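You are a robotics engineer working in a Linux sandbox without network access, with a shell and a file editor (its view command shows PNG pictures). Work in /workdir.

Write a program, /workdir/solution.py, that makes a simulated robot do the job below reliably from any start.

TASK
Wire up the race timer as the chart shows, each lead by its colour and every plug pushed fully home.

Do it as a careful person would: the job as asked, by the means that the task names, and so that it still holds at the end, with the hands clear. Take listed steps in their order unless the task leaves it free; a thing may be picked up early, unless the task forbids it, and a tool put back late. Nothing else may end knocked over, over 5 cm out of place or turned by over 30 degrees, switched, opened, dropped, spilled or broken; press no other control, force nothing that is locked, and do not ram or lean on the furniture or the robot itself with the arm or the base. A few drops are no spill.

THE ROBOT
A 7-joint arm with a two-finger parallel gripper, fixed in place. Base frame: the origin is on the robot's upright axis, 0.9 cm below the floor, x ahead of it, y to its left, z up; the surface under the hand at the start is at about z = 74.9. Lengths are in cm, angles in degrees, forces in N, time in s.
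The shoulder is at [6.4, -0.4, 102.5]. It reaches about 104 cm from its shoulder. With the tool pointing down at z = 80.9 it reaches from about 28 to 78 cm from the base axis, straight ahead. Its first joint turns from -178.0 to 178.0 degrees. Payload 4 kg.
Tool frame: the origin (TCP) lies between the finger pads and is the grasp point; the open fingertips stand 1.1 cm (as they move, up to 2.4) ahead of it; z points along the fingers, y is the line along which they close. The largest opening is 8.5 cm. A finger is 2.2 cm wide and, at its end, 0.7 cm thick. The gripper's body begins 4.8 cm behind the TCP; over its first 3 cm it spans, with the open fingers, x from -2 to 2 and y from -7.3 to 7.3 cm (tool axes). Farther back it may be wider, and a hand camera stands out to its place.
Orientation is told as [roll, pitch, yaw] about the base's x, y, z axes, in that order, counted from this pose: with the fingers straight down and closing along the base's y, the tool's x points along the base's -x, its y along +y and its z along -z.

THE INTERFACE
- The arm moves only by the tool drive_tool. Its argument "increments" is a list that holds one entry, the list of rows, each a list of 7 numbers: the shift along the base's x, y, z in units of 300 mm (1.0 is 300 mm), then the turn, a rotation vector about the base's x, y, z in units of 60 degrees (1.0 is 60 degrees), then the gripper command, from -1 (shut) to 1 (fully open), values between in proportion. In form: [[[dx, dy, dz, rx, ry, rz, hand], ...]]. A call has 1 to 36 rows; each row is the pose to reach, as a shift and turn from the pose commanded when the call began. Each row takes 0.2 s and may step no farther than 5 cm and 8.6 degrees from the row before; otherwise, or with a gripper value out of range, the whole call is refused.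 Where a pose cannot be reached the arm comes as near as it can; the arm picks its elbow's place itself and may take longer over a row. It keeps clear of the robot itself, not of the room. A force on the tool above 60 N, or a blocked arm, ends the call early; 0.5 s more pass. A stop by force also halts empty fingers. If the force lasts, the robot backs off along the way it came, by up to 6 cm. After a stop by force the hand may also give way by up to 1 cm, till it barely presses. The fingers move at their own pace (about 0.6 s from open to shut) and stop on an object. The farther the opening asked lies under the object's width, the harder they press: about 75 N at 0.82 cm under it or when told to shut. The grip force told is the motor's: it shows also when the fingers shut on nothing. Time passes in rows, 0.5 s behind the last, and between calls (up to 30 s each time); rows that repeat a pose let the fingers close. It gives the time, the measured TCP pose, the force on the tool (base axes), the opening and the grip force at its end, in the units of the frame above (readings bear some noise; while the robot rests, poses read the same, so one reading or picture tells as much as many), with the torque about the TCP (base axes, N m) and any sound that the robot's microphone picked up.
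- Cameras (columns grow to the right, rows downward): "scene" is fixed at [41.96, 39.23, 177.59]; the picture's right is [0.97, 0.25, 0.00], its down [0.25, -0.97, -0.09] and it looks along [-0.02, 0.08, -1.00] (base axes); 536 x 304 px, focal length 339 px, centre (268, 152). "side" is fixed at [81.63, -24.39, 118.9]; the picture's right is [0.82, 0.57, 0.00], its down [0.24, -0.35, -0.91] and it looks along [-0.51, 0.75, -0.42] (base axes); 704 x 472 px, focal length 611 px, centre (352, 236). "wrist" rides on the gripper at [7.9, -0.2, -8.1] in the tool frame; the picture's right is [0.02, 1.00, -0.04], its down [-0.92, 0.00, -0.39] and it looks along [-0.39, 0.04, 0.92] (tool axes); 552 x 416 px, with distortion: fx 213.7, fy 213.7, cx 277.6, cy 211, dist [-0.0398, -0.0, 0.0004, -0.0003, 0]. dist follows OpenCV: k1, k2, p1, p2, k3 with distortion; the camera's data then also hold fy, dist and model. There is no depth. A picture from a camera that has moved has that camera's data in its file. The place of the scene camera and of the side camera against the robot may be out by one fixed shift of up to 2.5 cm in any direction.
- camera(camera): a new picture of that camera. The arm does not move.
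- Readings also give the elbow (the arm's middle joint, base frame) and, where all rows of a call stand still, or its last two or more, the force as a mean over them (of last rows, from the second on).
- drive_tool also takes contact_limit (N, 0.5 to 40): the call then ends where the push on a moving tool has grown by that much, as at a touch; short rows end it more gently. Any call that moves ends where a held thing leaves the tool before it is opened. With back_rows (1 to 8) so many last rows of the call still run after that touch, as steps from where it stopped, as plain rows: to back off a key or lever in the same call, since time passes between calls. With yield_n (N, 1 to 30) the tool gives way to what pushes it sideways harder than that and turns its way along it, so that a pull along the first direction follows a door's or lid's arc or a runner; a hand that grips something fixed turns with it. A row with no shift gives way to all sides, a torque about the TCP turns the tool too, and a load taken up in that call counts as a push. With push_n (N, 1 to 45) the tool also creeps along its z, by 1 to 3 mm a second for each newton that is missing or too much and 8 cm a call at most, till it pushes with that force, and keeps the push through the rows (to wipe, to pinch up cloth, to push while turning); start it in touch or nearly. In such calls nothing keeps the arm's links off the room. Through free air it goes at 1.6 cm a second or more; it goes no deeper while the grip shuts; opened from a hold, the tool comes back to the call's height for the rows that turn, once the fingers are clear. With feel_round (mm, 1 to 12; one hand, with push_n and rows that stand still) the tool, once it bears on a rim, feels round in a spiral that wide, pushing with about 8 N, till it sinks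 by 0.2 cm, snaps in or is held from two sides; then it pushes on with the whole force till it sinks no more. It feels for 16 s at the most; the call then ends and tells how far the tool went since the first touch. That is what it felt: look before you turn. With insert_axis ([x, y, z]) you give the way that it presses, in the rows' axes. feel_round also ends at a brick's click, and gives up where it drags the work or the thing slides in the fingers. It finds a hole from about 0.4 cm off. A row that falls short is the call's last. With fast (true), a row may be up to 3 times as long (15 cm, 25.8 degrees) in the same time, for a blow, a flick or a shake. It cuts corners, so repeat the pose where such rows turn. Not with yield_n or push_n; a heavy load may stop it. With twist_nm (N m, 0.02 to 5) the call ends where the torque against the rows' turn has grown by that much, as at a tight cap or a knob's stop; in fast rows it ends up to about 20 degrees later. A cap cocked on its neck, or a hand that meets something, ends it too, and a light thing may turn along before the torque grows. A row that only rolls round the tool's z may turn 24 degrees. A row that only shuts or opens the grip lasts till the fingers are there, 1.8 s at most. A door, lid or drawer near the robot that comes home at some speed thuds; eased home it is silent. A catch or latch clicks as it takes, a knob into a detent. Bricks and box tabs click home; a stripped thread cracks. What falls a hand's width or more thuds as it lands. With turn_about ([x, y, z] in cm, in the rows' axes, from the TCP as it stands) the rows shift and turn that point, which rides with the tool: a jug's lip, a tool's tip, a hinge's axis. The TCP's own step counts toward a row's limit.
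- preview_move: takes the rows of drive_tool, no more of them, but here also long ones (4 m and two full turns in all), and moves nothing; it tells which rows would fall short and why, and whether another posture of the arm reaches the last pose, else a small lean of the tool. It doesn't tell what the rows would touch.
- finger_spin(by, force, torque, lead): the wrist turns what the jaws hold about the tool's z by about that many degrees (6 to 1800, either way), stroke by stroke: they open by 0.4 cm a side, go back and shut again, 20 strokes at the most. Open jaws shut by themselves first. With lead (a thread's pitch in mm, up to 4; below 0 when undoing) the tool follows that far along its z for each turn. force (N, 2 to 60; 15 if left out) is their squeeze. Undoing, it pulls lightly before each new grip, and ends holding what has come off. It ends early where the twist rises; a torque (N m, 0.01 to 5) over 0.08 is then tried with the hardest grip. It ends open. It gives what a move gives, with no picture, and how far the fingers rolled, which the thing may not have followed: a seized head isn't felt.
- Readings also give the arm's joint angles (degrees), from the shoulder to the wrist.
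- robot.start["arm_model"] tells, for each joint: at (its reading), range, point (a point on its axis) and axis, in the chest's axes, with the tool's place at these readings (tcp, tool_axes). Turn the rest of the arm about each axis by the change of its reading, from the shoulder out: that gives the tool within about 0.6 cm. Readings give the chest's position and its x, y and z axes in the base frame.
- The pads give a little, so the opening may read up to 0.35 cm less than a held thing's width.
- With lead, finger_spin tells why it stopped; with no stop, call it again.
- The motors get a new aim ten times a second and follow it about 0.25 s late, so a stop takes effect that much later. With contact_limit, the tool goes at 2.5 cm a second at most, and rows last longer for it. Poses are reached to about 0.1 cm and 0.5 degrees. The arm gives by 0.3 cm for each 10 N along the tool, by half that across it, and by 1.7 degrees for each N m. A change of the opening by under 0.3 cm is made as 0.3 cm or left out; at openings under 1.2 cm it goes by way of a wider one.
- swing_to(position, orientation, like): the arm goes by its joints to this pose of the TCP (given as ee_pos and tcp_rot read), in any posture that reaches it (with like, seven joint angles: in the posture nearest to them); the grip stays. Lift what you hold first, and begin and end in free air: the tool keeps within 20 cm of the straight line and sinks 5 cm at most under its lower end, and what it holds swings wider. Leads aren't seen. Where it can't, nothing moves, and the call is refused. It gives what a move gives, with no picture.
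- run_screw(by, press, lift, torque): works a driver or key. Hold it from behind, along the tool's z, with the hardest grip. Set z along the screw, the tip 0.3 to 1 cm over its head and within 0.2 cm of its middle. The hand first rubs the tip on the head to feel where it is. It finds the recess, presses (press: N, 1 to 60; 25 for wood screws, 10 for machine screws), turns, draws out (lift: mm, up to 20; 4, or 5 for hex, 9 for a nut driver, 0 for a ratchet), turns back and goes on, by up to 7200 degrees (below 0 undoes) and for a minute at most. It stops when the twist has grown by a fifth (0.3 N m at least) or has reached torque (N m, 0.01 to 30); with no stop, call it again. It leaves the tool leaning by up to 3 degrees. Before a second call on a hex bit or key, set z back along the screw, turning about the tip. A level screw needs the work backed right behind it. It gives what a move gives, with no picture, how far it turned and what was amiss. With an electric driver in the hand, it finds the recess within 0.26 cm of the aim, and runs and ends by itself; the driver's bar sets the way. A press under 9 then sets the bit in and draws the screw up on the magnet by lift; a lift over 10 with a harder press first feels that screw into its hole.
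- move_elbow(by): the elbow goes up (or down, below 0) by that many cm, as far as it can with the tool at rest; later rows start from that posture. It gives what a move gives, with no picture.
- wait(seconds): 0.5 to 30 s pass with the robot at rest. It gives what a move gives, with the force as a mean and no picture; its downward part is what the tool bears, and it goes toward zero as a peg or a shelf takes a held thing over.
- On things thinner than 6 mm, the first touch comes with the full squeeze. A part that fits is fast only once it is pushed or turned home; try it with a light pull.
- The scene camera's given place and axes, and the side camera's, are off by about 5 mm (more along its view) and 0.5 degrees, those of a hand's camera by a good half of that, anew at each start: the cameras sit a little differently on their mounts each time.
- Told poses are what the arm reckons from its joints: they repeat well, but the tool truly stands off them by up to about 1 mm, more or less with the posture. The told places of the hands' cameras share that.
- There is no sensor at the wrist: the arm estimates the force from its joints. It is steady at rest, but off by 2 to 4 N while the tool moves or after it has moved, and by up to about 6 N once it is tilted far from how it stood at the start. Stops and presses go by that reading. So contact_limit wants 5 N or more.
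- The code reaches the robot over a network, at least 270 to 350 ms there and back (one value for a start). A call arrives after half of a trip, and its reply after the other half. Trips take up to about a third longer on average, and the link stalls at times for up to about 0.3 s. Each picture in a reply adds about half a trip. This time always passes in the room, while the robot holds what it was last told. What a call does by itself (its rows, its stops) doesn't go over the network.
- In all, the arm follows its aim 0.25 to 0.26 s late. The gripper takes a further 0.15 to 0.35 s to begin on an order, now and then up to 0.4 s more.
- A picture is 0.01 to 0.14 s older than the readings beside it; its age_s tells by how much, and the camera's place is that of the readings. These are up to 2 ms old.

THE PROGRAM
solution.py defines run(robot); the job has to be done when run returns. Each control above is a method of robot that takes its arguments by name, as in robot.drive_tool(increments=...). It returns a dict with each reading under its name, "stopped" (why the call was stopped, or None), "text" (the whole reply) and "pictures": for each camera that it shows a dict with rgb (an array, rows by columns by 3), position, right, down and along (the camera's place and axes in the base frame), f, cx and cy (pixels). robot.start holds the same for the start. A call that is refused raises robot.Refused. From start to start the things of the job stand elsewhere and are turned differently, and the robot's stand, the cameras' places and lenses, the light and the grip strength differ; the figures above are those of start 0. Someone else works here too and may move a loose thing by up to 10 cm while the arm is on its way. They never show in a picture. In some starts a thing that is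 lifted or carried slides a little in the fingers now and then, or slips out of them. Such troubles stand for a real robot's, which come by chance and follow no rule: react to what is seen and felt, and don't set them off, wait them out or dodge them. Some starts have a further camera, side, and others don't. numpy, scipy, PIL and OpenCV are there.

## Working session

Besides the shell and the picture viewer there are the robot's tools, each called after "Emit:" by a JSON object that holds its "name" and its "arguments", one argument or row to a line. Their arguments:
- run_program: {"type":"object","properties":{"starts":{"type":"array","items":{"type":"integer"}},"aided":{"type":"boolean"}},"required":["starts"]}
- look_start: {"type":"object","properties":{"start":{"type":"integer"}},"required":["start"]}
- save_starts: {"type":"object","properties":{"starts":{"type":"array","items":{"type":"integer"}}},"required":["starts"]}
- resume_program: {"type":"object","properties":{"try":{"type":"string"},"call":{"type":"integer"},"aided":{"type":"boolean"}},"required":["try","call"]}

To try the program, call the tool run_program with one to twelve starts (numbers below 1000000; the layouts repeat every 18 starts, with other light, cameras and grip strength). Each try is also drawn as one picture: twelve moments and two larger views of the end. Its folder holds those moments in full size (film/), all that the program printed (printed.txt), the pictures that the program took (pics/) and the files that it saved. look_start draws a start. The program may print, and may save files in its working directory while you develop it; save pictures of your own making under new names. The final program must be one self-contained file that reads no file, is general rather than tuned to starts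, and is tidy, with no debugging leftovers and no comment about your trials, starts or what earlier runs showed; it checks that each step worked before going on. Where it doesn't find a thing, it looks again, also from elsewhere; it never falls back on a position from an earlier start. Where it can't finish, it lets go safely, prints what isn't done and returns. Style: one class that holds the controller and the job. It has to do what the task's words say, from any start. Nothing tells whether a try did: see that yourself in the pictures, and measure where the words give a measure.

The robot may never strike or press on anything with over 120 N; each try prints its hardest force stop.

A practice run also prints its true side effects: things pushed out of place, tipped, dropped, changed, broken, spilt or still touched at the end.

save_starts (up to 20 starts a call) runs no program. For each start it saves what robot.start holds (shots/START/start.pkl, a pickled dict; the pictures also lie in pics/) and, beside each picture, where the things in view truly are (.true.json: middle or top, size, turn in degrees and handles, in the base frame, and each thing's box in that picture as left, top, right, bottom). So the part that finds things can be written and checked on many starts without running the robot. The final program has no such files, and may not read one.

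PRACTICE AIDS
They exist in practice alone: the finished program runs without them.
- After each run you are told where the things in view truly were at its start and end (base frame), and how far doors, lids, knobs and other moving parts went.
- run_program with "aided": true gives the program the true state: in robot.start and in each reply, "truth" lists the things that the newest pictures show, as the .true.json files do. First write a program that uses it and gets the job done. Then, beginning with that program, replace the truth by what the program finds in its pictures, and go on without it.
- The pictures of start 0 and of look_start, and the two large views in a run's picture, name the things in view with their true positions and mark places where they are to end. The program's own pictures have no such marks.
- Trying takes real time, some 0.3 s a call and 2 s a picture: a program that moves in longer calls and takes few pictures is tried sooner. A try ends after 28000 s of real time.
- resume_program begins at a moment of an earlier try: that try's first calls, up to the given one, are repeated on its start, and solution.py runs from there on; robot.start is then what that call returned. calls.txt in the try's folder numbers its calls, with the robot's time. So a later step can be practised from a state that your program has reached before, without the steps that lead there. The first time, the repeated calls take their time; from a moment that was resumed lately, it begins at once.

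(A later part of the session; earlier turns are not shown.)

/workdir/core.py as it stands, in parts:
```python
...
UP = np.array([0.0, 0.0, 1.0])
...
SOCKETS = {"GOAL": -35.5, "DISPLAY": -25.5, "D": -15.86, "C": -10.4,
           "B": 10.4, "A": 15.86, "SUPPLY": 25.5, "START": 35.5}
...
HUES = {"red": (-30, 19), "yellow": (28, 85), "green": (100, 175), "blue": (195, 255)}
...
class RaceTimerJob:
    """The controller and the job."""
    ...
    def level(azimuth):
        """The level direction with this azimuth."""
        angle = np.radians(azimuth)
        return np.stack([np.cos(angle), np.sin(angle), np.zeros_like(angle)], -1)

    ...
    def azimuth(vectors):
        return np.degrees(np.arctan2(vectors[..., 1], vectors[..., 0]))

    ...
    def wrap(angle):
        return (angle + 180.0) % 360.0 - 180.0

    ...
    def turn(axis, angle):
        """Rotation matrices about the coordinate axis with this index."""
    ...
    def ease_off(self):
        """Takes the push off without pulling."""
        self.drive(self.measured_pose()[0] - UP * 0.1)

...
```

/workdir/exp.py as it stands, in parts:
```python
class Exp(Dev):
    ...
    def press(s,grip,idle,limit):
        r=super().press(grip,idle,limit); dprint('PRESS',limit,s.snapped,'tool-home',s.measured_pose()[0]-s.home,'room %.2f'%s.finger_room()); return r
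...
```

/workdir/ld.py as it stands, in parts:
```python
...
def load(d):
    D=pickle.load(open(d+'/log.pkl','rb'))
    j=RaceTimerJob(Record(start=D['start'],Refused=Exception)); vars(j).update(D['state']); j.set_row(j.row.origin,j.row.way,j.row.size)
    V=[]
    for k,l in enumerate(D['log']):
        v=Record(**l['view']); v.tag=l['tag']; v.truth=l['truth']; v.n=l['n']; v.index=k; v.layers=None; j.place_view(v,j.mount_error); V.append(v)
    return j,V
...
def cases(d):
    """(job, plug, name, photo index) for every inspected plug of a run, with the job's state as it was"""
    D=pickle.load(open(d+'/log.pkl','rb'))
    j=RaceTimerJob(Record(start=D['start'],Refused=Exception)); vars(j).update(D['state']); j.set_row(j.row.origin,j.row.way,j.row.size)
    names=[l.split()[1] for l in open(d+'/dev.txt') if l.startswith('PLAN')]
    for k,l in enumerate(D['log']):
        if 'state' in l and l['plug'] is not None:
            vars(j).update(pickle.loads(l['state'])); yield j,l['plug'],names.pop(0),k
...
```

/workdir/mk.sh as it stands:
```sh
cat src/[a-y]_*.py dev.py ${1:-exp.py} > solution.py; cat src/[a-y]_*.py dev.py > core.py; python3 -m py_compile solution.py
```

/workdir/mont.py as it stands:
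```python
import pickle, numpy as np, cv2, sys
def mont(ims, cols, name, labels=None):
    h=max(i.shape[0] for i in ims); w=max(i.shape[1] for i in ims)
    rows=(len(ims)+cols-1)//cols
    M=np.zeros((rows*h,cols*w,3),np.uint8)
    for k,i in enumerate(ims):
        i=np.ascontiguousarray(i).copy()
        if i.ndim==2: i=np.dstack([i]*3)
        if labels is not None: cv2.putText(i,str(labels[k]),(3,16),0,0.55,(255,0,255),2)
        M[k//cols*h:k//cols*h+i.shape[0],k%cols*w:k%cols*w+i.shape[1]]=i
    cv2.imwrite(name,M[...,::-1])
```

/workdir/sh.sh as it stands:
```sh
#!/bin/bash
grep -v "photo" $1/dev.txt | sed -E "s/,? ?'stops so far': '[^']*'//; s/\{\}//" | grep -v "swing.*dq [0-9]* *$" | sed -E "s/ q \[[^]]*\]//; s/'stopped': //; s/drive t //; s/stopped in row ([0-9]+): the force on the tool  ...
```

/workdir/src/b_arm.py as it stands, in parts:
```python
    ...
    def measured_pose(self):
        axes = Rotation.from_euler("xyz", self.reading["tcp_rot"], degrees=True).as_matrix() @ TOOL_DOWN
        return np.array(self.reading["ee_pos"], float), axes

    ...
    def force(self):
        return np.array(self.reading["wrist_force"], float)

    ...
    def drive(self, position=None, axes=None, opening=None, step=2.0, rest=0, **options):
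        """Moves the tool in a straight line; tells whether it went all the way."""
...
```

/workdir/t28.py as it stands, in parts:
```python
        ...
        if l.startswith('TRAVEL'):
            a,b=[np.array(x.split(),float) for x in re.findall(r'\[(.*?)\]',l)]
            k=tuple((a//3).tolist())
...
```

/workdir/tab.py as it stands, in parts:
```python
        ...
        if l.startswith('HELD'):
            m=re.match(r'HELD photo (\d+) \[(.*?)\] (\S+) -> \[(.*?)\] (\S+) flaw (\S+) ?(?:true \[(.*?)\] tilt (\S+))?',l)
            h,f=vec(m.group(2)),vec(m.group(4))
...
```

```bash
cd /workdir && export OMP_NUM_THREADS=1 && cat > t29.py <<'E'
from ld import *
import re
def vec(s): return np.array([float(x) for x in s.replace(',',' ').split()])
R=[]
for d in sys.argv[1:]:
    j,V=load(d); L=open(d+'/dev.txt').read().split('\n'); first=True; cur=None
    for l in L:
        if l.startswith('CHOSEN'): name=l.split()[1]; first=True
        if l.startswith('HELD'):
            cur=None
            if first and name in SOCKETS:
                first=False; k=int(l.split()[2]); v=V[k]; pos,ax=v.tool; c=[c for c in j.wiring if name in j.wiring[c]][0]
                T=[t for t in v.truth if t['name']==c+' plug']; t=min(T,key=lambda t:np.linalg.norm(t['centre']-pos))
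                a=j.level(t['yaw']-90.); ti=np.radians(t['tilt']); dd=a*np.sin(ti)-UP*np.cos(ti)
                m=re.match(r'HELD photo (\d+) \[(.*?)\] (\S+) -> \[(.*?)\] (\S+) flaw (\S+)',l); h,f=vec(m.group(2)),vec(m.group(4)); f[1]=0
                if float(m.group(6))<0.35 and np.linalg.norm(f-h)>0.15: h=f
                H=j.turn(2,j.azimuth(ax[:,2]))
                fin=[t2['centre'] for w in V[-3:] for t2 in w.truth if t2['name']==c+' plug' and np.linalg.norm((t2['centre']-j.sockets[name])[:2])<1]
                cur=Record(d=d[-2:],name=name,c=c,slant=float(m.group(3)),err=(t['centre']-(pos+ax@h))@H,tilt=t['tilt'],H=H,sock=(np.mean(fin,0)-j.sockets[name])@H if fin else np.zeros(3),feel=None,h=None,fit=(ax@(vec(m.group(4))-h))@H); R.append(cur)
        if cur and l.startswith('PRESS 15'): cur.h=vec(re.search(r'\[(.*?)\]',l).group(1))@cur.H
        if cur and 'first touch' in l: cur.feel=vec(re.search(r"first touch': \[(.*?)\]",l).group(1))@cur.H
for r in sorted(R,key=lambda r:r.c):
    if r.feel is not None: print(r.d,r.name[:4],r.slant,'hold err',r.err[:2],'t',r.tilt,'sock',r.sock[:2],'tool',r.h,'feel',r.feel)
for c in HUES:
    S=[r for r in R if r.c==c and r.h is not None]; E=np.array([(r.err+r.h-r.sock)[:2] for r in S])
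    print(c,len(S),'hold',np.mean([r.err[:2] for r in S],0),np.std([r.err[:2] for r in S],0),'sock',np.mean([r.sock[:2] for r in S],0),np.std([r.sock[:2] for r in S],0),'tool',np.mean([r.h[:2] for r in S],0),'total',E.mean(0),E.std(0))
E
python3 t29.py runs/013_* runs/014_*
```

```text
37 D 72.0 hold err [ 0.23 -0.02] t 6 sock [0.06 0.08] tool [-0.01  0.02  1.27] feel [-0.44  0.09 -0.56]
42 D 58.0 hold err [-0.04  0.01] t 0 sock [ 0.17 -0.07] tool [-0.06 -0.06  1.44] feel [ 0.27 -0.08 -0.82]
51 D 78.0 hold err [-0.01  0.03] t 1 sock [-0.06 -0.  ] tool [-0.05 -0.02  1.21] feel [-0.1  -0.01 -0.52]
52 DISP 72.0 hold err [0.06 0.08] t 8 sock [0.02 0.02] tool [-0.05 -0.01  1.18] feel [ 0.19 -0.08 -0.67]
54 D 65.0 hold err [0.07 0.03] t 4 sock [-0.19  0.05] tool [-0.07  0.05  1.43] feel [-0.39 -0.05 -0.7 ]
65 D 72.0 hold err [0.08 0.  ] t 1 sock [-0.15  0.02] tool [-0.08 -0.01  1.19] feel [-0.02  0.03 -0.5 ]
68 D 65.0 hold err [0.54 0.01] t 3 sock [-0.1  -0.04] tool [-0.03 -0.02  1.2 ] feel [-0.59  0.03 -1.41]
41 B 65.0 hold err [-0.2  -0.03] t 5 sock [ 0.  -0.1] tool [-0.07  0.04  2.88] feel [ 0.28 -0.08 -1.26]
42 B 78.0 hold err [0.29 0.05] t 1 sock [ 0.07 -0.09] tool [-0.1   0.01  2.79] feel [-0.11  0.12 -0.82]
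42 A 50.0 hold err [ 0.06 -0.13] t 1 sock [-0.03 -0.11] tool [-0.04  0.01  0.68] feel [-0.03 -0.08 -0.1 ]
42 A 40.0 hold err [ 0.02 -0.1 ] t 0 sock [-0.03 -0.11] tool [0.01 0.04 0.66] feel [-0.01 -0.03 -0.09]
49 A 65.0 hold err [ 0.06 -0.03] t 1 sock [ 0.02 -0.05] tool [-0.01  0.02  0.84] feel [-0.45 -0.1  -0.36]
53 A 65.0 hold err [0.14 0.03] t 1 sock [-0.04 -0.  ] tool [-0.    0.01  0.78] feel [-0.11  0.05 -0.28]
54 A 40.0 hold err [-0.1   0.14] t 1 sock [0.   0.06] tool [ 0.08 -0.01  0.79] feel [-0.11 -0.02 -0.23]
56 A 30.0 hold err [ 0.04 -0.01] t 3 sock [ 0.1  -0.02] tool [-0.04  0.    0.77] feel [-0.13 -0.1  -0.31]
62 SUPP 72.0 hold err [ 0.04 -0.03] t 1 sock [-0.15  0.  ] tool [-0.02  0.01  0.65] feel [-0.3   0.04 -0.3 ]
63 SUPP 78.0 hold err [ 0.15 -0.04] t 3 sock [-0.06 -0.04] tool [-0.02  0.03  0.82] feel [-0.06  0.02 -0.21]
63 A 40.0 hold err [0.06 0.02] t 4 sock [-0.2   0.06] tool [-0.02  0.02  0.8 ] feel [-0.17  0.02 -0.25]
64 A 65.0 hold err [0.17 0.02] t 1 sock [-0.07  0.02] tool [-0.05  0.05  0.7 ] feel [-0.06 -0.02 -0.48]
65 A 65.0 hold err [ 0.1  -0.01] t 0 sock [-0.03  0.15] tool [ 0.02 -0.01  0.61] feel [-0.17  0.17 -0.3 ]
70 A 30.0 hold err [ 0.06 -0.01] t 5 sock [-0.17 -0.07] tool [-0.04 -0.01  0.92] feel [-0.31 -0.01 -0.54]
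71 SUPP 78.0 hold err [-0.08  0.04] t 1 sock [-0.08  0.07] tool [ 0.02 -0.02  0.64] feel [-0.38  0.04 -0.36]
71 SUPP 50.0 hold err [-0.01  0.04] t 1 sock [-0.08  0.08] tool [ 0.04 -0.04  0.84] feel [-0.35  0.02 -0.24]
71 A 65.0 hold err [-0.05 -0.05] t 1 sock [-0.16 -0.08] tool [ 0.05 -0.05  0.66] feel [-0.34 -0.06 -0.27]
71 A 58.0 hold err [ 0.07 -0.  ] t 1 sock [-0.16 -0.08] tool [-0.06  0.    0.75] feel [-0.1  -0.09 -0.14]
red 48 hold [-0.    0.01] [0.06 0.05] sock [-0. -0.] [0.05 0.06] tool [-0.04 -0.01] total [-0.05  0.01] [0.06 0.05]
yellow 51 hold [ 0.01 -0.  ] [0.08 0.05] sock [-0.03 -0.01] [0.08 0.07] tool [-0.02  0.  ] total [0.01 0.01] [0.11 0.05]
green 48 hold [-0.01 -0.02] [0.08 0.06] sock [ 0.01 -0.01] [0.05 0.06] tool [-0.04  0.01] total [-0.06 -0.01] [0.08 0.06]
blue 48 hold [ 0.03 -0.  ] [0.1  0.05] sock [-0.01 -0.01] [0.07 0.06] tool [-0.05 -0.01] total [-0.   -0.01] [0.12 0.05]
```

```bash
cd /workdir && sed -n 175,195p runs/014_start71/calls.txt | cut -c1-250; ls; ls runs/014_start71
```

```text
175 355.8 s drive_tool
176 356.9 s drive_tool
177 358.0 s drive_tool
178 359.0 s drive_tool
179 360.1 s drive_tool
180 361.2 s drive_tool
181 372.8 s drive_tool
182 373.9 s drive_tool
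183 374.9 s drive_tool
184 376.0 s drive_tool
185 377.1 s drive_tool
186 378.1 s drive_tool
187 379.2 s drive_tool
188 380.3 s drive_tool
189 381.4 s drive_tool
190 382.4 s drive_tool
191 383.7 s drive_tool
192 385.6 s drive_tool
193 387.3 s drive_tool
194 388.7 s drive_tool
195 389.8 s drive_tool
__pycache__
b2.sh
b3.sh
base.py
brief.sh
core.py
dev.py
exp.py
geo.py
kin.py
ld.py
mk.sh
mont.py
o.txt
o1.txt
o2.txt
old
pics
runs
seg.sh
sh.sh
shots
solution.py
src
start0
t1.py
t10.py
t11.py
t12.py
t13.py
t14.py
t15.py
t16.py
t17.py
t18.py
t19.py
t2.py
t20.py
t21.py
t22.py
t23.py
t24.py
t25.py
t26.py
t27.py
t28.py
t29.py
t3.py
t4.py
t5.py
t6.py
t7.py
t8.py
t9.py
tab.py
v
x1.py
x2.py
calls.txt
dev.txt
film
film.png
log.pkl
pics
printed.txt
solution.py
```

```bash
cd /workdir && cat > x3.py <<'E'
def run(robot):
    j=RaceTimerJob.__new__(RaceTimerJob); j.robot=robot; j.reading=robot.start; j.aim_position,j.aim_axes=j.measured_pose(); j.opening=0.; j.snapped=False; j.seated={}; j.doubtful=set()
    p0,a0=j.measured_pose(); H=j.turn(2,j.azimuth(a0[:,2])); idle=j.force()
    def show(tag='',pic=False):
        p,a=j.measured_pose(); tr=''
        if pic:
            T=[t for t in robot.camera(camera='wrist')['truth'] if t['name']=='yellow plug']; t=min(T,key=lambda t:np.linalg.norm(t['centre']-p)); tr=((t['centre']-p0)@H,t['tilt'],j.wrap(t['yaw']-90-j.azimuth(a0[:,2])).round())
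        print(tag,'aim',(j.aim_position-p0)@H,'pos',(p-p0)@H,'rot',Rotation.from_matrix(a@a0.T).as_rotvec(degrees=True)@H,'F',(j.force()-idle)@H,'T',np.array(j.reading['ft_torque'])@H,j.snapped,tr)
    show('',True)
    for k in range(11):
        j.drive(j.aim_position-UP*0.45); show('A',k%2==0)
        if j.force()[2]-idle[2]>40: break
    show('end',True)
    j.ease_off(); show('ease',True)
E
./mk.sh x3.py
```

```text
(no output)
```

Emit:
{"name": "resume_program", "arguments": {
  "try": "014_start71",
  "call": 175,
  "aided": true
}}

```text
start 71: the program ran to its end; ended at 368 s after 15 calls; force stops 0; side effects: timer yellow lead a is still touched; picture: runs/015_start71/film.png
truly, at the start (base frame, cm): yellow timer lead middle [15.2, 63.6, 74.1]; yellow plug middle [7.1, 62.7, 74.5], turned -37.0 degrees; yellow plug middle [15.0, 56.5, 74.5], turned -59.0 degrees; green timer lead middle [22.9, 78.4, 74.1]; green plug middle [5.4, 81.2, 74.5], turned -47.0 degrees; green plug middle [25.5, 63.8, 74.5], turned -38.0 degrees; red timer lead middle [48.0, 50.8, 74.0]; red plug middle [59.1, 37.0, 74.5], turned 6.0 degrees; red plug middle [29.8, 53.3, 74.5], turned -42.0 degrees; blue timer lead middle [48.8, 41.0, 74.1]; blue plug middle [47.0, 36.6, 74.5], turned -75.0 degrees; blue plug middle [40.8, 37.7, 74.5], turned -43.0 degrees
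truly, at the end (base frame, cm): yellow timer lead middle [7.1, 60.9, 83.4]; yellow plug middle [1.4, 58.5, 80.2], turned 12.0 degrees; yellow plug middle [11.9, 60.2, 76.0], turned 29.0 degrees; green timer lead middle [22.9, 78.4, 74.1]; green plug middle [5.4, 81.2, 74.5], turned -47.0 degrees; green plug middle [25.5, 63.8, 74.5], turned -38.0 degrees; red timer lead middle [48.0, 50.8, 74.0]; red plug middle [59.1, 37.0, 74.5], turned 6.0 degrees; red plug middle [29.8, 53.3, 74.5], turned -42.0 degrees; blue timer lead middle [38.5, 30.3, 85.4]; blue plug middle [41.5, 26.9, 79.2], turned -92.0 degrees; blue plug middle [33.7, 33.1, 79.2], turned -106.0 degrees
 aim [0. 0. 0.] pos [0. 0. 0.] rot [0. 0. 0.] F [0. 0. 0.] T [ 0.12 -0.99  0.22] False (array([ 2.  , -0.01, -0.71]), 0, np.float64(180.0))
A aim [ 0.    0.   -0.45] pos [ 0.    0.02 -0.3 ] rot [-0.02 -0.3   0.  ] F [-0.3  -0.45  3.1 ] T [ 0.08 -0.96  0.34] False (array([ 2.1 , -0.03, -1.01]), 0, np.float64(180.0))
A aim [ 0.   0.  -0.9] pos [ 0.02 -0.   -0.39] rot [-0.06 -0.8   0.01] F [-2.52 -0.78  9.  ] T [ 0.11 -1.    0.43] False 
A aim [ 0.    0.   -1.35] pos [-0.01 -0.01 -0.41] rot [-0.01 -1.3   0.1 ] F [-6.04 -0.01 15.6 ] T [ 0.13 -1.06  0.32] False (array([ 2.1 , -0.03, -1.01]), 1, np.float64(180.0))
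A aim [ 0.   0.  -1.8] pos [-0.03  0.01 -0.45] rot [-0.03 -1.9   0.1 ] F [-9.23  0.37 23.3 ] T [ 0.18 -1.14  0.3 ] False 
A aim [ 0.    0.   -2.25] pos [-0.06  0.   -0.47] rot [-0.04 -2.5   0.11] F [-11.68   0.4   30.1 ] T [ 0.14 -1.16  0.3 ] False (array([ 2.  , -0.01, -1.01]), 2, np.float64(180.0))
A aim [ 0.   0.  -2.7] pos [-0.08 -0.   -0.49] rot [-0.  -3.   0.2] F [-16.97   1.04  37.9 ] T [ 0.15 -1.16  0.35] False 
A aim [ 0.    0.   -3.15] pos [-0.09  0.01 -0.5 ] rot [ 0.  -3.5  0.2] F [-19.88   1.77  44.7 ] T [ 0.13 -1.26  0.33] False (array([ 2.  , -0.01, -1.11]), 3, np.float64(-179.0))
end aim [ 0.    0.   -3.15] pos [-0.09  0.01 -0.5 ] rot [ 0.  -3.5  0.2] F [-19.88   1.77  44.7 ] T [ 0.13 -1.26  0.33] False (array([ 2.  , -0.01, -1.11]), 3, np.float64(-179.0))
ease aim [-0.09  0.01 -0.6 ] pos [ 0.04 -0.01 -0.4 ] rot [ 0.  -0.7 -0. ] F [ 1.94 -0.01  4.7 ] T [ 0.07 -0.82  0.23] False (array([ 2.1 , -0.03, -1.01]), 0, np.float64(180.0))
```

```bash
cd /workdir && python3 - <<'E'
s=open('x3.py').read()
i=s.index("    show('',True)")
s=s[:i]+'''    def press(limit):
        for k in range(14):
            f=j.force()-idle; p,a=j.measured_pose()
            j.drive(j.aim_position-UP*np.clip(0.035*(limit+3-f[2]),.12,.5)+f*[.02,.02,0]*(f[2]>6),a0@a.T@j.aim_axes); show('A',k%3==0)
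            if j.force()[2]-idle[2]>limit: break
        show('end',True)
        j.drive(j.measured_pose()[0]-UP*.1,j.measured_pose()[1]); show('ease',True)
    press(15)
    j.drive(rest=5, push_n=12, feel_round=7, insert_axis=[0, 0, -1]); show('feel',True)
    press(44)
'''
open('x3.py','w').write(s)
E
./mk.sh x3.py
```

```text
(no output)
```

Emit:
{"name": "resume_program", "arguments": {
  "try": "014_start71",
  "call": 175,
  "aided": true
}}

```text
start 71: the program ran to its end; ended at 397 s after 33 calls; force stops 0; side effects: timer yellow lead a is still touched; picture: runs/016_start71/film.png
truly, at the start (base frame, cm): yellow timer lead middle [15.2, 63.6, 74.1]; yellow plug middle [7.1, 62.7, 74.5], turned -37.0 degrees; yellow plug middle [15.0, 56.5, 74.5], turned -59.0 degrees; green timer lead middle [22.9, 78.4, 74.1]; green plug middle [5.4, 81.2, 74.5], turned -47.0 degrees; green plug middle [25.5, 63.8, 74.5], turned -38.0 degrees; red timer lead middle [48.0, 50.8, 74.0]; red plug middle [59.1, 37.0, 74.5], turned 6.0 degrees; red plug middle [29.8, 53.3, 74.5], turned -42.0 degrees; blue timer lead middle [48.8, 41.0, 74.1]; blue plug middle [47.0, 36.6, 74.5], turned -75.0 degrees; blue plug middle [40.8, 37.7, 74.5], turned -43.0 degrees
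truly, at the end (base frame, cm): yellow timer lead middle [7.0, 61.0, 83.0]; yellow plug middle [1.4, 58.4, 79.4], turned 12.0 degrees; yellow plug middle [11.9, 60.4, 75.9], turned 28.0 degrees; green timer lead middle [22.9, 78.4, 74.1]; green plug middle [5.4, 81.2, 74.5], turned -47.0 degrees; green plug middle [25.5, 63.8, 74.5], turned -38.0 degrees; red timer lead middle [48.0, 50.8, 74.0]; red plug middle [59.1, 37.0, 74.5], turned 6.0 degrees; red plug middle [29.8, 53.3, 74.5], turned -42.0 degrees; blue timer lead middle [38.5, 30.3, 85.4]; blue plug middle [41.5, 26.9, 79.2], turned -92.0 degrees; blue plug middle [33.7, 33.1, 79.2], turned -106.0 degrees
-0.74] pos [-0.3   0.19 -0.74] rot [-1.85 -4.91 -1.21] F [-0.4  0.5  2.1] T [ 0.16 -0.76  0.09] False (array([ 1.83,  0.13, -1.21]), 5, np.float64(179.0))
A aim [-0.3   0.19 -1.24] pos [-0.09  0.05 -0.59] rot [-0.17 -1.1   0.12] F [-2.03 -0.38  9.8 ] T [ 0.06 -0.98 -0.11] False (array([ 2.  , -0.01, -1.21]), 1, np.float64(180.0))
A aim [-0.34  0.18 -1.74] pos [-0.08  0.04 -0.63] rot [ 0.2  -0.8  -0.22] F [-2.32 -0.31 17.9 ] T [ 0.1  -1.17 -0.09] False 
A aim [-0.38  0.17 -2.24] pos [-0.07  0.01 -0.73] rot [ 0.08 -0.3   0.09] F [-1.34 -0.53 23.4 ] T [ 0.19 -1.17  0.06] False 
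A aim [-0.41  0.16 -2.74] pos [-0.07  0.05 -0.77] rot [-0.41 -0.41  0.14] F [-4.35  0.23 30.9 ] T [ 0.16 -1.19  0.11] False (array([ 2.  , -0.01, -1.41]), 1, np.float64(180.0))
A aim [-0.5   0.17 -3.24] pos [-0.05  0.03 -1.17] rot [ 0.08 -0.4   0.09] F [-3.17 -0.44 31.5 ] T [ 0.12 -1.27  0.13] True 
A aim [-0.56  0.16 -3.74] pos [-0.05  0.03 -1.17] rot [ 0.1  -0.4   0.09] F [-6.27  0.34 39.4 ] T [ 0.02 -1.4   0.13] True 
A aim [-0.69  0.17 -4.01] pos [-0.06  0.04 -1.17] rot [ 0.04 -0.4  -0.2 ] F [-5.63 -0.   44.  ] T [ 0.33 -1.25  0.26] True (array([ 2.  , -0.01, -1.81]), 0, np.float64(180.0))
A aim [-0.8   0.17 -4.13] pos [-0.05  0.04 -1.17] rot [ 0.04 -0.4  -0.1 ] F [-1.53  0.95 43.3 ] T [ 0.28 -1.41 -0.03] True 
A aim [-0.83  0.18 -4.26] pos [-0.05  0.03 -1.17] rot [ 0.04 -0.4  -0.  ] F [-2.18  0.78 43.1 ] T [ 0.21 -1.59  0.12] True 
A aim [-0.87  0.2  -4.39] pos [-0.05  0.03 -1.17] rot [ 0.  -0.4  0. ] F [-3.33  1.14 42.9 ] T [ 0.37 -1.72  0.15] True (array([ 2.  , -0.01, -1.81]), 0, np.float64(180.0))
A aim [-0.94  0.22 -4.54] pos [-0.05  0.03 -1.17] rot [-0.02 -0.4   0.  ] F [-1.78  1.21 43.1 ] T [ 0.37 -1.6   0.12] True 
A aim [-0.98  0.25 -4.67] pos [-0.05  0.04 -1.17] rot [-0.04 -0.4  -0.1 ] F [-0.86  0.29 42.8 ] T [ 0.36 -1.65  0.14] True 
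A aim [-0.99  0.25 -4.82] pos [-0.05  0.04 -1.17] rot [-0.06 -0.3  -0.09] F [-1.53  0.95 42.1 ] T [ 0.31 -1.83  0.02] True (array([ 2.  , -0.01, -1.81]), 0, np.float64(180.0))
A aim [-0.04  0.03 -1.17] pos [-0.04  0.03 -1.17] rot [ 0.  -0.2  0.1] F [-2.32  0.61  2.1 ] T [ 0.1  -0.82  0.06] True 
end aim [-0.04  0.03 -1.17] pos [-0.04  0.03 -1.17] rot [ 0.  -0.2  0.1] F [-2.32  0.61  2.1 ] T [ 0.1  -0.82  0.06] True (array([ 2.  , -0.01, -1.81]), 0, np.float64(180.0))
ease aim [-0.04  0.03 -1.27] pos [-0.05  0.03 -1.17] rot [ 0.  -0.3  0.1] F [-3.52  0.77  2.9 ] T [ 0.12 -0.77  0.12] True (array([ 2.  , -0.01, -1.81]), 0, np.float64(180.0))
```

```bash
cd /workdir && wc -l src/*.py && cat src/a_head.py src/b_arm.py
```

```text
  123 src/a_head.py
  284 src/b_arm.py
  110 src/c_cam.py
  184 src/d_row.py
  258 src/e_leads.py
  283 src/f_plan.py
  305 src/g_job.py
    3 src/z_tail.py
 1550 total
"""Wires up the race timer: each lead goes from its unit to the timer socket that the chart gives it.

Lengths are in cm and angles in degrees. A pose is a position and a matrix whose columns are its axes.
A plug's origin is the middle of its body and its z axis points along its pin.
"""
import re
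from collections import Counter
from itertools import combinations, permutations, product
from types import SimpleNamespace as Record

import cv2
import numpy as np
from scipy import ndimage
from scipy.optimize import least_squares
from scipy.spatial import cKDTree
from scipy.spatial.transform import Rotation

UP = np.array([0.0, 0.0, 1.0])
TOOL_DOWN = np.diag([-1.0, 1.0, -1.0])

# The row of units: sockets and housings along it, counted from the timer's middle toward the START gate.
SOCKETS = {"GOAL": -35.5, "DISPLAY": -25.5, "D": -15.86, "C": -10.4,
           "B": 10.4, "A": 15.86, "SUPPLY": 25.5, "START": 35.5}
HOUSINGS = [(-35.5, 3.35, "red"), (-25.5, 4.35, "blue"), (0.0, 18.3, None), (25.5, 3.8, None), (35.5, 3.35, "green")]
HOUSING_HALF_DEPTH, HOUSING_HEIGHT, RING_RADIUS = 4.37, 4.16, 0.97
BENCH_FROM, BENCH_TO, ROUGH_BENCH_HEIGHT = (-13.0, -48.5), (60.0, 59.0), 74.9
ROOM_FROM, ROOM_TO = (-90.0, -75.0), (58.0, 61.0)

# The chart: its lines from the top down, each with its height on the board, its unit and its timer socket.
CHART_LINES = [(24.6, "SUPPLY", "A"), (19.4, "START", "B"), (14.2, "GOAL", "C"), (9.0, "DISPLAY", "D")]
CHART_HALF_WIDTH, CHART_HEIGHT, CHART_SLOPE = 22.0, 32.0, 60.0

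# The leads: range of hue, pin length and pin radius by colour, and the plug body that they share.
HUES = {"red": (-30, 19), "yellow": (28, 85), "green": (100, 175), "blue": (195, 255)}
WARM = ("red", "yellow")
PINS = {"red": (3.05, 0.32), "yellow": (1.0, 0.27), "green": (3.05, 0.32), "blue": (1.47, 0.18)}
BODY_HALF, SEAT_GAP = np.array([0.725, 0.725, 1.5]), 0.15
BODY_ROUNDING, SLEEVE_LENGTH, SLEEVE_RADII, CORD_RADIUS = 0.26, 0.85, (0.42, 0.25), 0.19

# The robot's own stand: the arm's column and the camera post, as (x, y, radius, top).
STAND_POSTS = [(6.0, 0.0, 7.0, 108.0), (-5.0, 18.3, 3.0, 200.0)]
FINGER_TIP, FINGER_HALF_WIDTH = 2.38, 1.1
WIDE, OPEN, NARROW, HOLDING = 7.0, 2.8, 2.1, 1.5
APPROACH, LIFT, RETREAT = 4.0, 3.0, 4.0

# What it costs to plug in with the pin at each slant to the fingers: at a small one the camera is in the cord's way.
SLANT_COSTS = {30: 5.0, 40: 3.5, 50: 1.8, 58: 0.6, 65: 0.0, 72: 0.0, 78: 0.6, 83: 1.5, 88: 3.0}

# Where the hand camera looks for a lead: along the row, beyond it, from which side and how much from the front.
SEARCH_VIEWS = [(0, 0, -50, 25), (0, 0, 0, 42), (0, 0, 50, 20), (14, 0, 20, 25), (-14, 0, -20, 25), (0, -9, 0, 5),
                (16, 6, 50, 40), (-16, 6, -50, 40), (8, -10, -40, 15), (-8, -10, 40, 15)]


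class RaceTimerJob:
    """The controller and the job."""

    def __init__(self, robot):
        self.robot = robot
        self.random = np.random.default_rng(0)
        self.reading = robot.start
        self.aim_position, self.aim_axes = self.measured_pose()
        self.opening = min(float(robot.start["grip_width"]), 8.5)
        self.read_arm_model()
        self.read_hand_camera()
        self.bench = ROUGH_BENCH_HEIGHT
        self.grey = np.ones(3)
        self.row = None
        self.chart = None
        self.sockets = {}
        self.wiring = {}
        self.seated = {}
        self.seated_axes = {}
        self.doubtful = set()
        self.snapped = False
        self.tried = Counter()
        self.lead_points = {colour: np.zeros((0, 3)) for colour in HUES}

    # ------------------------------------------------------------------ geometry

    @staticmethod
    def unit(vectors):
        return vectors / np.maximum(np.linalg.norm(vectors, axis=-1, keepdims=True), 1e-9)

    @staticmethod
    def level(azimuth):
        """The level direction with this azimuth."""
        angle = np.radians(azimuth)
        return np.stack([np.cos(angle), np.sin(angle), np.zeros_like(angle)], -1)

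    @staticmethod
    def azimuth(vectors):
        return np.degrees(np.arctan2(vectors[..., 1], vectors[..., 0]))

    @staticmethod
    def wrap(angle):
        return (angle + 180.0) % 360.0 - 180.0

    @staticmethod
    def turn(axis, angle):
        """Rotation matrices about the coordinate axis with this index."""
        angle = np.radians(angle)
        i, j = (axis + 1) % 3, (axis + 2) % 3
        matrix = np.zeros(np.shape(angle) + (3, 3))
        matrix[..., axis, axis] = 1.0
        matrix[..., i, i] = matrix[..., j, j] = np.cos(angle)
        matrix[..., j, i] = np.sin(angle)
        matrix[..., i, j] = -np.sin(angle)
        return matrix

    @staticmethod
    def apply(matrices, vectors):
        return np.einsum("...ij,...j->...i", matrices, vectors)

    @staticmethod
    def box_distance(points, half):
        """Signed distance from a box about the origin."""
        over = np.abs(points) - half
        return np.linalg.norm(np.maximum(over, 0.0), axis=-1) + np.minimum(over.max(-1), 0.0)

    def leaning(self, heading, tilt):
        """Tool axes with the fingers raised by tilt from straight down toward heading, the camera on that side."""
        return self.turn(2, heading) @ self.turn(1, -np.asarray(tilt, float)) @ np.diag([1.0, -1.0, -1.0])

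    # ------------------------------------------------------------------ kinematics

    def read_arm_model(self):
        """Takes the link lengths from the arm model, by turning every joint back to zero."""
        model = self.robot.start["arm_model"]
        points = np.array(list(model["point"]) + [model["tcp"]], float)
        axes = self.unit(np.array(model["axis"], float))
        for j in range(7):
            back = Rotation.from_rotvec(-np.radians(model["at"][j]) * axes[j]).as_matrix()
            points[j + 1:] = (points[j + 1:] - points[j]) @ back.T + points[j]
            axes[j + 1:] = axes[j + 1:] @ back.T
        self.shoulder = np.array(self.robot.start["chest position"]) + [points[0, 0], points[0, 1], points[1, 2]]
        self.upper_arm = np.array([0.0, points[2, 1] - points[0, 1], points[3, 2] - points[1, 2]])
        self.forearm = np.array([0.0, points[5, 1] - points[2, 1], points[5, 2] - points[3, 2]])
        self.hand_length = points[7, 2] - points[5, 2]
        self.joint_range = np.array(model["range"], float)

    def forward(self, joints):
        """Tool position, tool axes and elbow for these joint angles."""
        upper = self.turn(2, joints[..., 0]) @ self.turn(1, joints[..., 1])
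        lower = upper @ self.turn(2, -joints[..., 2]) @ self.turn(1, joints[..., 3])
        axes = lower @ self.turn(2, -joints[..., 4]) @ self.turn(1, joints[..., 5]) @ self.turn(2, 180 - joints[..., 6])
        elbow = self.shoulder + upper @ self.upper_arm
        return elbow + lower @ self.forearm + axes[..., 2] * self.hand_length, axes, elbow

    def inverse(self, position, axes, swivel, flip):
        """Joint angles for a pose, given the third joint and the sign of the sixth; NaN where out of reach."""
        reach = position - axes[..., 2] * self.hand_length - self.shoulder
        (_, e, a), (_, f, b) = self.upper_arm, self.forearm
        q3 = np.radians(swivel)
        along, across = 2 * a * b, -2 * e * b * np.sin(q3)
        rest = (reach ** 2).sum(-1) - (a * a + b * b + e * e + f * f + 2 * e * f * np.cos(q3))
        with np.errstate(invalid="ignore"):
            q4 = np.degrees(np.arctan2(across, along) + np.arccos(rest / np.hypot(along, across)))
            bend = self.turn(2, -np.asarray(swivel, float)) @ self.turn(1, q4)
            arm = self.upper_arm + bend @ self.forearm
            q2 = np.degrees(np.arccos(reach[..., 2] / np.hypot(arm[..., 0], arm[..., 2]))
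                            - np.arctan2(arm[..., 0], arm[..., 2]))
            q1 = self.wrap(self.azimuth(reach) - self.azimuth(self.apply(self.turn(1, q2), arm)))
            hand = np.swapaxes(self.turn(2, q1) @ self.turn(1, q2) @ bend, -1, -2) @ axes
            q5 = -np.degrees(np.arctan2(flip * hand[..., 1, 2], flip * hand[..., 0, 2]))
            q6 = flip * np.degrees(np.arccos(np.clip(hand[..., 2, 2], -1, 1)))
            q7 = -np.degrees(np.arctan2(-flip * hand[..., 2, 1], flip * hand[..., 2, 0]))
        return np.stack(np.broadcast_arrays(q1, q2, np.asarray(swivel, float), q4, q5, q6, q7), -1)

    def inverse_near(self, position, axes, near):
        """Joint angles for a pose in the posture that is nearest to the given one."""
        first, second = (self.inverse(position, axes, near[..., 2], flip) for flip in (1, -1))
        nearer = np.abs(first - near).sum(-1) < np.abs(second - near).sum(-1)
        return np.where(nearer[..., None], first, second)

    def joint_room(self, joints):
        """Degrees left to the nearest joint stop; a stretched elbow counts as one."""
        room = np.minimum(joints - self.joint_range[:, 0], self.joint_range[:, 1] - joints).min(-1)
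        return np.nan_to_num(np.minimum(room, joints[..., 3] - 12.0), nan=-99.0)

    # ------------------------------------------------------------------ clearance

    def hand_spheres(self, opening):
        """The hand as spheres in the tool frame: x, y, z, radius and the extra room that each should have."""
        inner = opening / 2
        finger = [(x, inner + 0.35, z, 0.35, 0.0) for x in (-0.8, 0.0, 0.8) for z in (2.05, 1.35, 0.5, -0.6)]
        finger += [(x, inner + 0.95, z, 0.45, 0.0) for x in (-0.4, 0.4) for z in (1.3, 0.4, -0.6)]
        finger += [(0.0, inner + 1.2, -2.3, 1.3, 0.1), (0.0, inner + 2.3, -2.7, 1.1, 0.1),
                   (0.0, inner * 0.6 + 3.9, -4.4, 0.9, 0.2), (0.0, inner * 0.3 + 5.0, -5.7, 0.9, 0.2),
                   (0.0, 5.7, -7.1, 1.4, 0.2), (0.0, inner * 0.6 + 1.2, -5.2, 1.8, 0.2), (0.0, 2.5, -8.0, 2.0, 0.2),
                   (6.2, 3.3, -15.6, 1.6, 0.5), (-4.5, 0.8, -9.5, 1.4, 0.3), (-4.5, 0.8, -11.3, 1.4, 0.3)]
        middle = [(0.0, 0.0, z, 4.0, 0.4) for z in (-12.8, -16.0, -19.5, -23.0)]
        middle += [(0.0, 0.0, -27.0, 5.5, 0.8), (6.2, 0.0, -15.6, 1.6, 0.5), (5.5, 0.0, -11.5, 1.0, 0.3),
                   (*(self.lens_position + [0.5, 0.0, -1.9]), 2.0, 0.4)]
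        return np.array(finger + [(x, -y, z, r, room) for x, y, z, r, room in finger] + middle)

    @staticmethod
    def finger_height(position, axes, opening=HOLDING):
        """The height of the fingers' lowest corner."""
        return (position[..., 2] + axes[..., 2, 2] * FINGER_TIP - np.abs(axes[..., 2, 0]) * FINGER_HALF_WIDTH
                - np.abs(axes[..., 2, 1]) * (opening / 2 + 0.6))

    def housing_gap(self, points):
        local = (points - self.row.origin) @ self.row.axes
        return np.min([self.box_distance(local - middle, half) for middle, half, _ in self.row.boxes], 0)

    def bench_gap(self, points):
        """Distance from the bench; in front of its edge there is some room below."""
        above = points[..., 2] - self.bench
        if not self.row:
            return above
        before = BENCH_FROM[0] - 1.5 - (points - self.row.origin) @ self.row.away
        return np.minimum(np.hypot(above, np.maximum(before, 0.0)), above + np.clip(before, 0.0, 5.0))

    def chart_gap(self, points):
        """Distance from the chart, taken as a wedge that includes its stand."""
        local = (points - self.chart.origin) @ self.chart.axes
        outside = np.stack([np.abs(local[..., 0]) - self.chart.half_width, local[..., 2],
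                            points[..., 2] - self.bench - 29.0], -1)
        return np.linalg.norm(np.maximum(outside, 0.0), axis=-1) + np.minimum(outside.max(-1), 0.0)

    def solid_gap(self, points):
        """Distance from the units, the seated plugs, the chart, the walls and the robot's stand."""
        gap = np.full(points.shape[:-1], 99.0)
        plugs = [(*self.sockets[name][:2], 1.0, self.sockets[name][2] + 4.2) for name in self.seated]
        for x, y, radius, top in STAND_POSTS + plugs:
            gap = np.minimum(gap, np.maximum(np.hypot(points[..., 0] - x, points[..., 1] - y) - radius,
                                             points[..., 2] - top))
        if self.row:
            local = (points - self.row.origin) @ self.row.axes[:, :2]
            gap = np.min([gap, self.housing_gap(points), np.minimum(local - ROOM_FROM, ROOM_TO - local).min(-1)], 0)
        if self.chart:
            gap = np.minimum(gap, self.chart_gap(points) - 0.8)
        return gap

    def hand_gaps(self, position, axes, opening, leads):
        """The hand's least distance from solid things and from the given points of leads."""
        spheres = self.hand_spheres(opening)
        centres = position[..., None, :] + spheres[:, :3] @ np.swapaxes(axes, -1, -2)
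        radii = spheres[:, 3] + spheres[:, 4]
        above = self.bench_gap(centres) + np.where(spheres[:, 4] > 0, 0.0, 0.6)
        solid = (np.minimum(self.solid_gap(centres), above) - radii).min(-1)
        return solid, self.lead_gap(centres, radii, leads)

    @staticmethod
    def lead_gap(centres, radii, leads):
        if len(leads) == 0:
            return np.full(centres.shape[:-2], 9.0)
        distance = cKDTree(leads).query(np.nan_to_num(centres), distance_upper_bound=9.0)[0]
        return np.minimum((distance - radii).min(-1), 9.0)

    def arm_gap(self, joints):
        """The least distance of the arm's links from solid things."""
        position, axes, elbow = self.forward(joints)
        wrist = position - axes[..., 2] * self.hand_length
        centres = np.stack([self.shoulder + (elbow - self.shoulder) * t for t in (0.5, 0.65, 0.8)]
                           + [elbow + (wrist - elbow) * t for t in np.linspace(0, 1, 6)], -2)
        gap = np.minimum(self.solid_gap(centres), self.bench_gap(centres)) - 7.0
        return np.nan_to_num(gap.min(-1), nan=-99.0)

    def posture_gaps(self, joints, opening, leads):
        position, axes, _ = self.forward(joints)
        solid, soft = self.hand_gaps(position, axes, opening, leads)
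        return np.fmin(solid, self.arm_gap(joints)), soft

    def leads_except(self, colour=None):
        return np.vstack([points for name, points in self.lead_points.items() if name != colour])

    def keep_out(self, colour=None):
        """The points of the other leads, with the cord that must stand up from each of their seated plugs."""
        columns = [self.sockets[name] + np.outer(np.arange(4, 11), UP) for name in self.seated
                   if self.seated[name] != colour]
        return np.vstack(columns + [self.leads_except(colour)])

    def arch_of(self, colour):
        """Points that fill the room which a cord may take up, going by its seated plugs alone."""
        tops = [self.sockets[name] + UP * 8.0 for name in self.wiring[colour] if name in self.seated]
        if not tops:
            return np.zeros((0, 3))
        if len(tops) == 1:
            tops.append(tops[0] + self.row.away * 9.0 - UP * 3.0)
        around = np.vstack([np.zeros(3), np.eye(3), -np.eye(3)[:2]]) * 2.5
        return (self.between(tops, 10)[:, None] + around).reshape(-1, 3)

    # ------------------------------------------------------------------ motion

    def measured_pose(self):
        axes = Rotation.from_euler("xyz", self.reading["tcp_rot"], degrees=True).as_matrix() @ TOOL_DOWN
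        return np.array(self.reading["ee_pos"], float), axes

    def joints(self):
        return np.array(self.reading["joint angles"], float)

    def force(self):
        return np.array(self.reading["wrist_force"], float)

    def listen(self, reply):
        """A plug snaps as it goes home and pops as it comes loose; a pop may be that of any plug near the hand."""
        for sound in re.findall("snap|pop", str(reply.get("heard"))):
            self.snapped = sound == "snap"
            if not self.snapped:
                self.doubtful |= {name for name in self.seated
                                  if np.linalg.norm((self.sockets[name] - self.aim_position)[:2]) < 30}
        return reply

    def drive(self, position=None, axes=None, opening=None, step=2.0, rest=0, **options):
        """Moves the tool in a straight line; tells whether it went all the way."""
        position = self.aim_position if position is None else position
        axes = self.aim_axes if axes is None else axes
        self.opening = self.opening if opening is None else opening
        shift = position - self.aim_position
        spin = Rotation.from_matrix(axes @ self.aim_axes.T).as_rotvec(degrees=True)
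        count = min(int(max(np.linalg.norm(shift) / step, np.linalg.norm(spin) / 5.0)) + 1, 36 - rest)
        shares = list(np.arange(1, count + 1) / count) + [1.0] * rest
        rows = [np.r_[shift * share / 30.0, spin * share / 60.0, self.opening / 4.25 - 1.0].tolist() for share in shares]
        self.reading = self.listen(self.robot.drive_tool(increments=[rows], **options))
        stopped = self.reading["stopped"] or ""
        if "on the row's line" in stopped:
            share = np.clip((self.measured_pose()[0] - self.aim_position) @ shift / max(shift @ shift, 1e-9), 0, 1)
            self.aim_position = self.aim_position + shift * share
            self.aim_axes = Rotation.from_rotvec(spin * share, degrees=True).as_matrix() @ self.aim_axes
            return False
        if stopped or "push_n" in options or "out of reach" in self.reading["text"]:
            self.aim_position, self.aim_axes = self.measured_pose()
            return False
        self.aim_position, self.aim_axes = position, axes
        return True

    def swing(self, joints):
        """Moves the arm by its joints; tells whether it arrived."""
        position, axes, _ = self.forward(joints)
        angles = Rotation.from_matrix(axes @ TOOL_DOWN).as_euler("xyz", degrees=True)
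        try:
            self.reading = self.listen(self.robot.swing_to(position=position.tolist(), orientation=angles.tolist(),
                                                           like=joints.tolist()))
        except self.robot.Refused:
            return False
        arrived = not self.reading["stopped"] and np.linalg.norm(self.measured_pose()[0] - position) < 0.6
        self.aim_position, self.aim_axes = (position, axes) if arrived else self.measured_pose()
        return arrived

    @staticmethod
    def between(corners, count):
        """Evenly spaced points on each leg of a path."""
        shares = np.linspace(0, 1, count)[:, None]
        return np.concatenate([a + (b - a) * shares for a, b in zip(corners[:-1], corners[1:])])

    def ways_out(self, joints):
        """Short paths that begin at a posture: none, back along the fingers, upward, or the one after the other."""
        position, axes, _ = self.forward(joints)
        paths = [[joints]]
        for back, rise in product((0.0, 4.0, 8.0), (0.0, 10.0, 20.0)):
            path = [joints]
            for shift in [-axes[:, 2] * back] * (back > 0) + [UP * rise - axes[:, 2] * back] * (rise > 0):
                path.append(self.inverse_near(position + shift, axes, path[-1]))
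            if path[1:] and self.joint_room(np.array(path[1:])).min() > 3 and np.abs(np.diff(path, axis=0)).max() < 60:
                paths.append(path)
        return paths + [[joints, joints - np.eye(7)[1] * lift] for lift in (12, 25)]

    def route_lack(self, route, leads):
        """How much room a route lacks; near its ends it needs no more than it has there. From 50 on it is unsafe."""
        joints = self.between(route, 24)
        solid, soft = self.posture_gaps(joints, self.opening, leads)
        beyond = np.maximum(np.abs(joints[:, None] - joints[[0, -1]]).max(-1) - 5.0, 0.0) * 0.1
        lacks = sum(weight * np.maximum(np.minimum((gaps[[0, -1]] - slack + beyond).min(-1), wanted) - gaps, 0)
                    for gaps, slack, wanted, weight in ((solid, 0.15, 1.5, 3), (soft, 0.3, 2.0, 1)))
        unsafe = (solid.min() < min(solid[[0, -1]].min() - 0.15, 0.8)
                  or self.joint_room(joints).min() < min(2.0, self.joint_room(joints[0])))
        return lacks.max() + 2 * lacks.mean() + 50 * unsafe

    def plan_travel(self, goal):
        """The route by which the empty hand best gets to a posture, and how much room it lacks."""
        leads = np.vstack([self.keep_out()] + [self.arch_of(colour) for colour in self.wiring])
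        routes = [first + last[::-1] for first, last in product(self.ways_out(self.joints()), self.ways_out(goal))]
        best, least = None, np.inf
        for route in sorted(routes, key=len):
            lack = self.route_lack(route, leads)
            if lack < least - 0.1:
                best, least = route, lack
            if least < 0.1:
                return best, least
        for _ in range(300):
            route, k = list(best), self.random.integers(1, len(best))
            if k == len(best) - 1 or self.random.random() < 0.3:
                route.insert(k, (best[k - 1] + best[k]) / 2)
            route[k] = route[k] + self.random.normal([0, -6, 0, -3, 0, 0, 0], [14, 12, 0, 14, 25, 25, 25]) * self.random.random()
            lack = self.route_lack(route, leads)
            if lack < least - 0.1 * (len(route) - len(best)):
                best, least = route, lack
            if least < 0.2:
                break
        return best, least

    def travel(self, goal, tolerance=2.5):
        """Takes the empty hand to a posture, by a detour where something is in between; tells whether it arrived."""
        if self.joint_room(goal) < 2:
            return False
        route, lack = self.plan_travel(goal)
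        if lack > tolerance:
            return False
        for origin, corner in zip(route[:-1], route[1:]):
            stops = np.linspace(origin, corner, int(np.abs(corner - origin)[:6].max() / 60.0) + 2)
            for last, stop in zip(stops[:-1], stops[1:]):
                if not self.swing(stop):
                    self.swing(last)
                    return False
        return True
```

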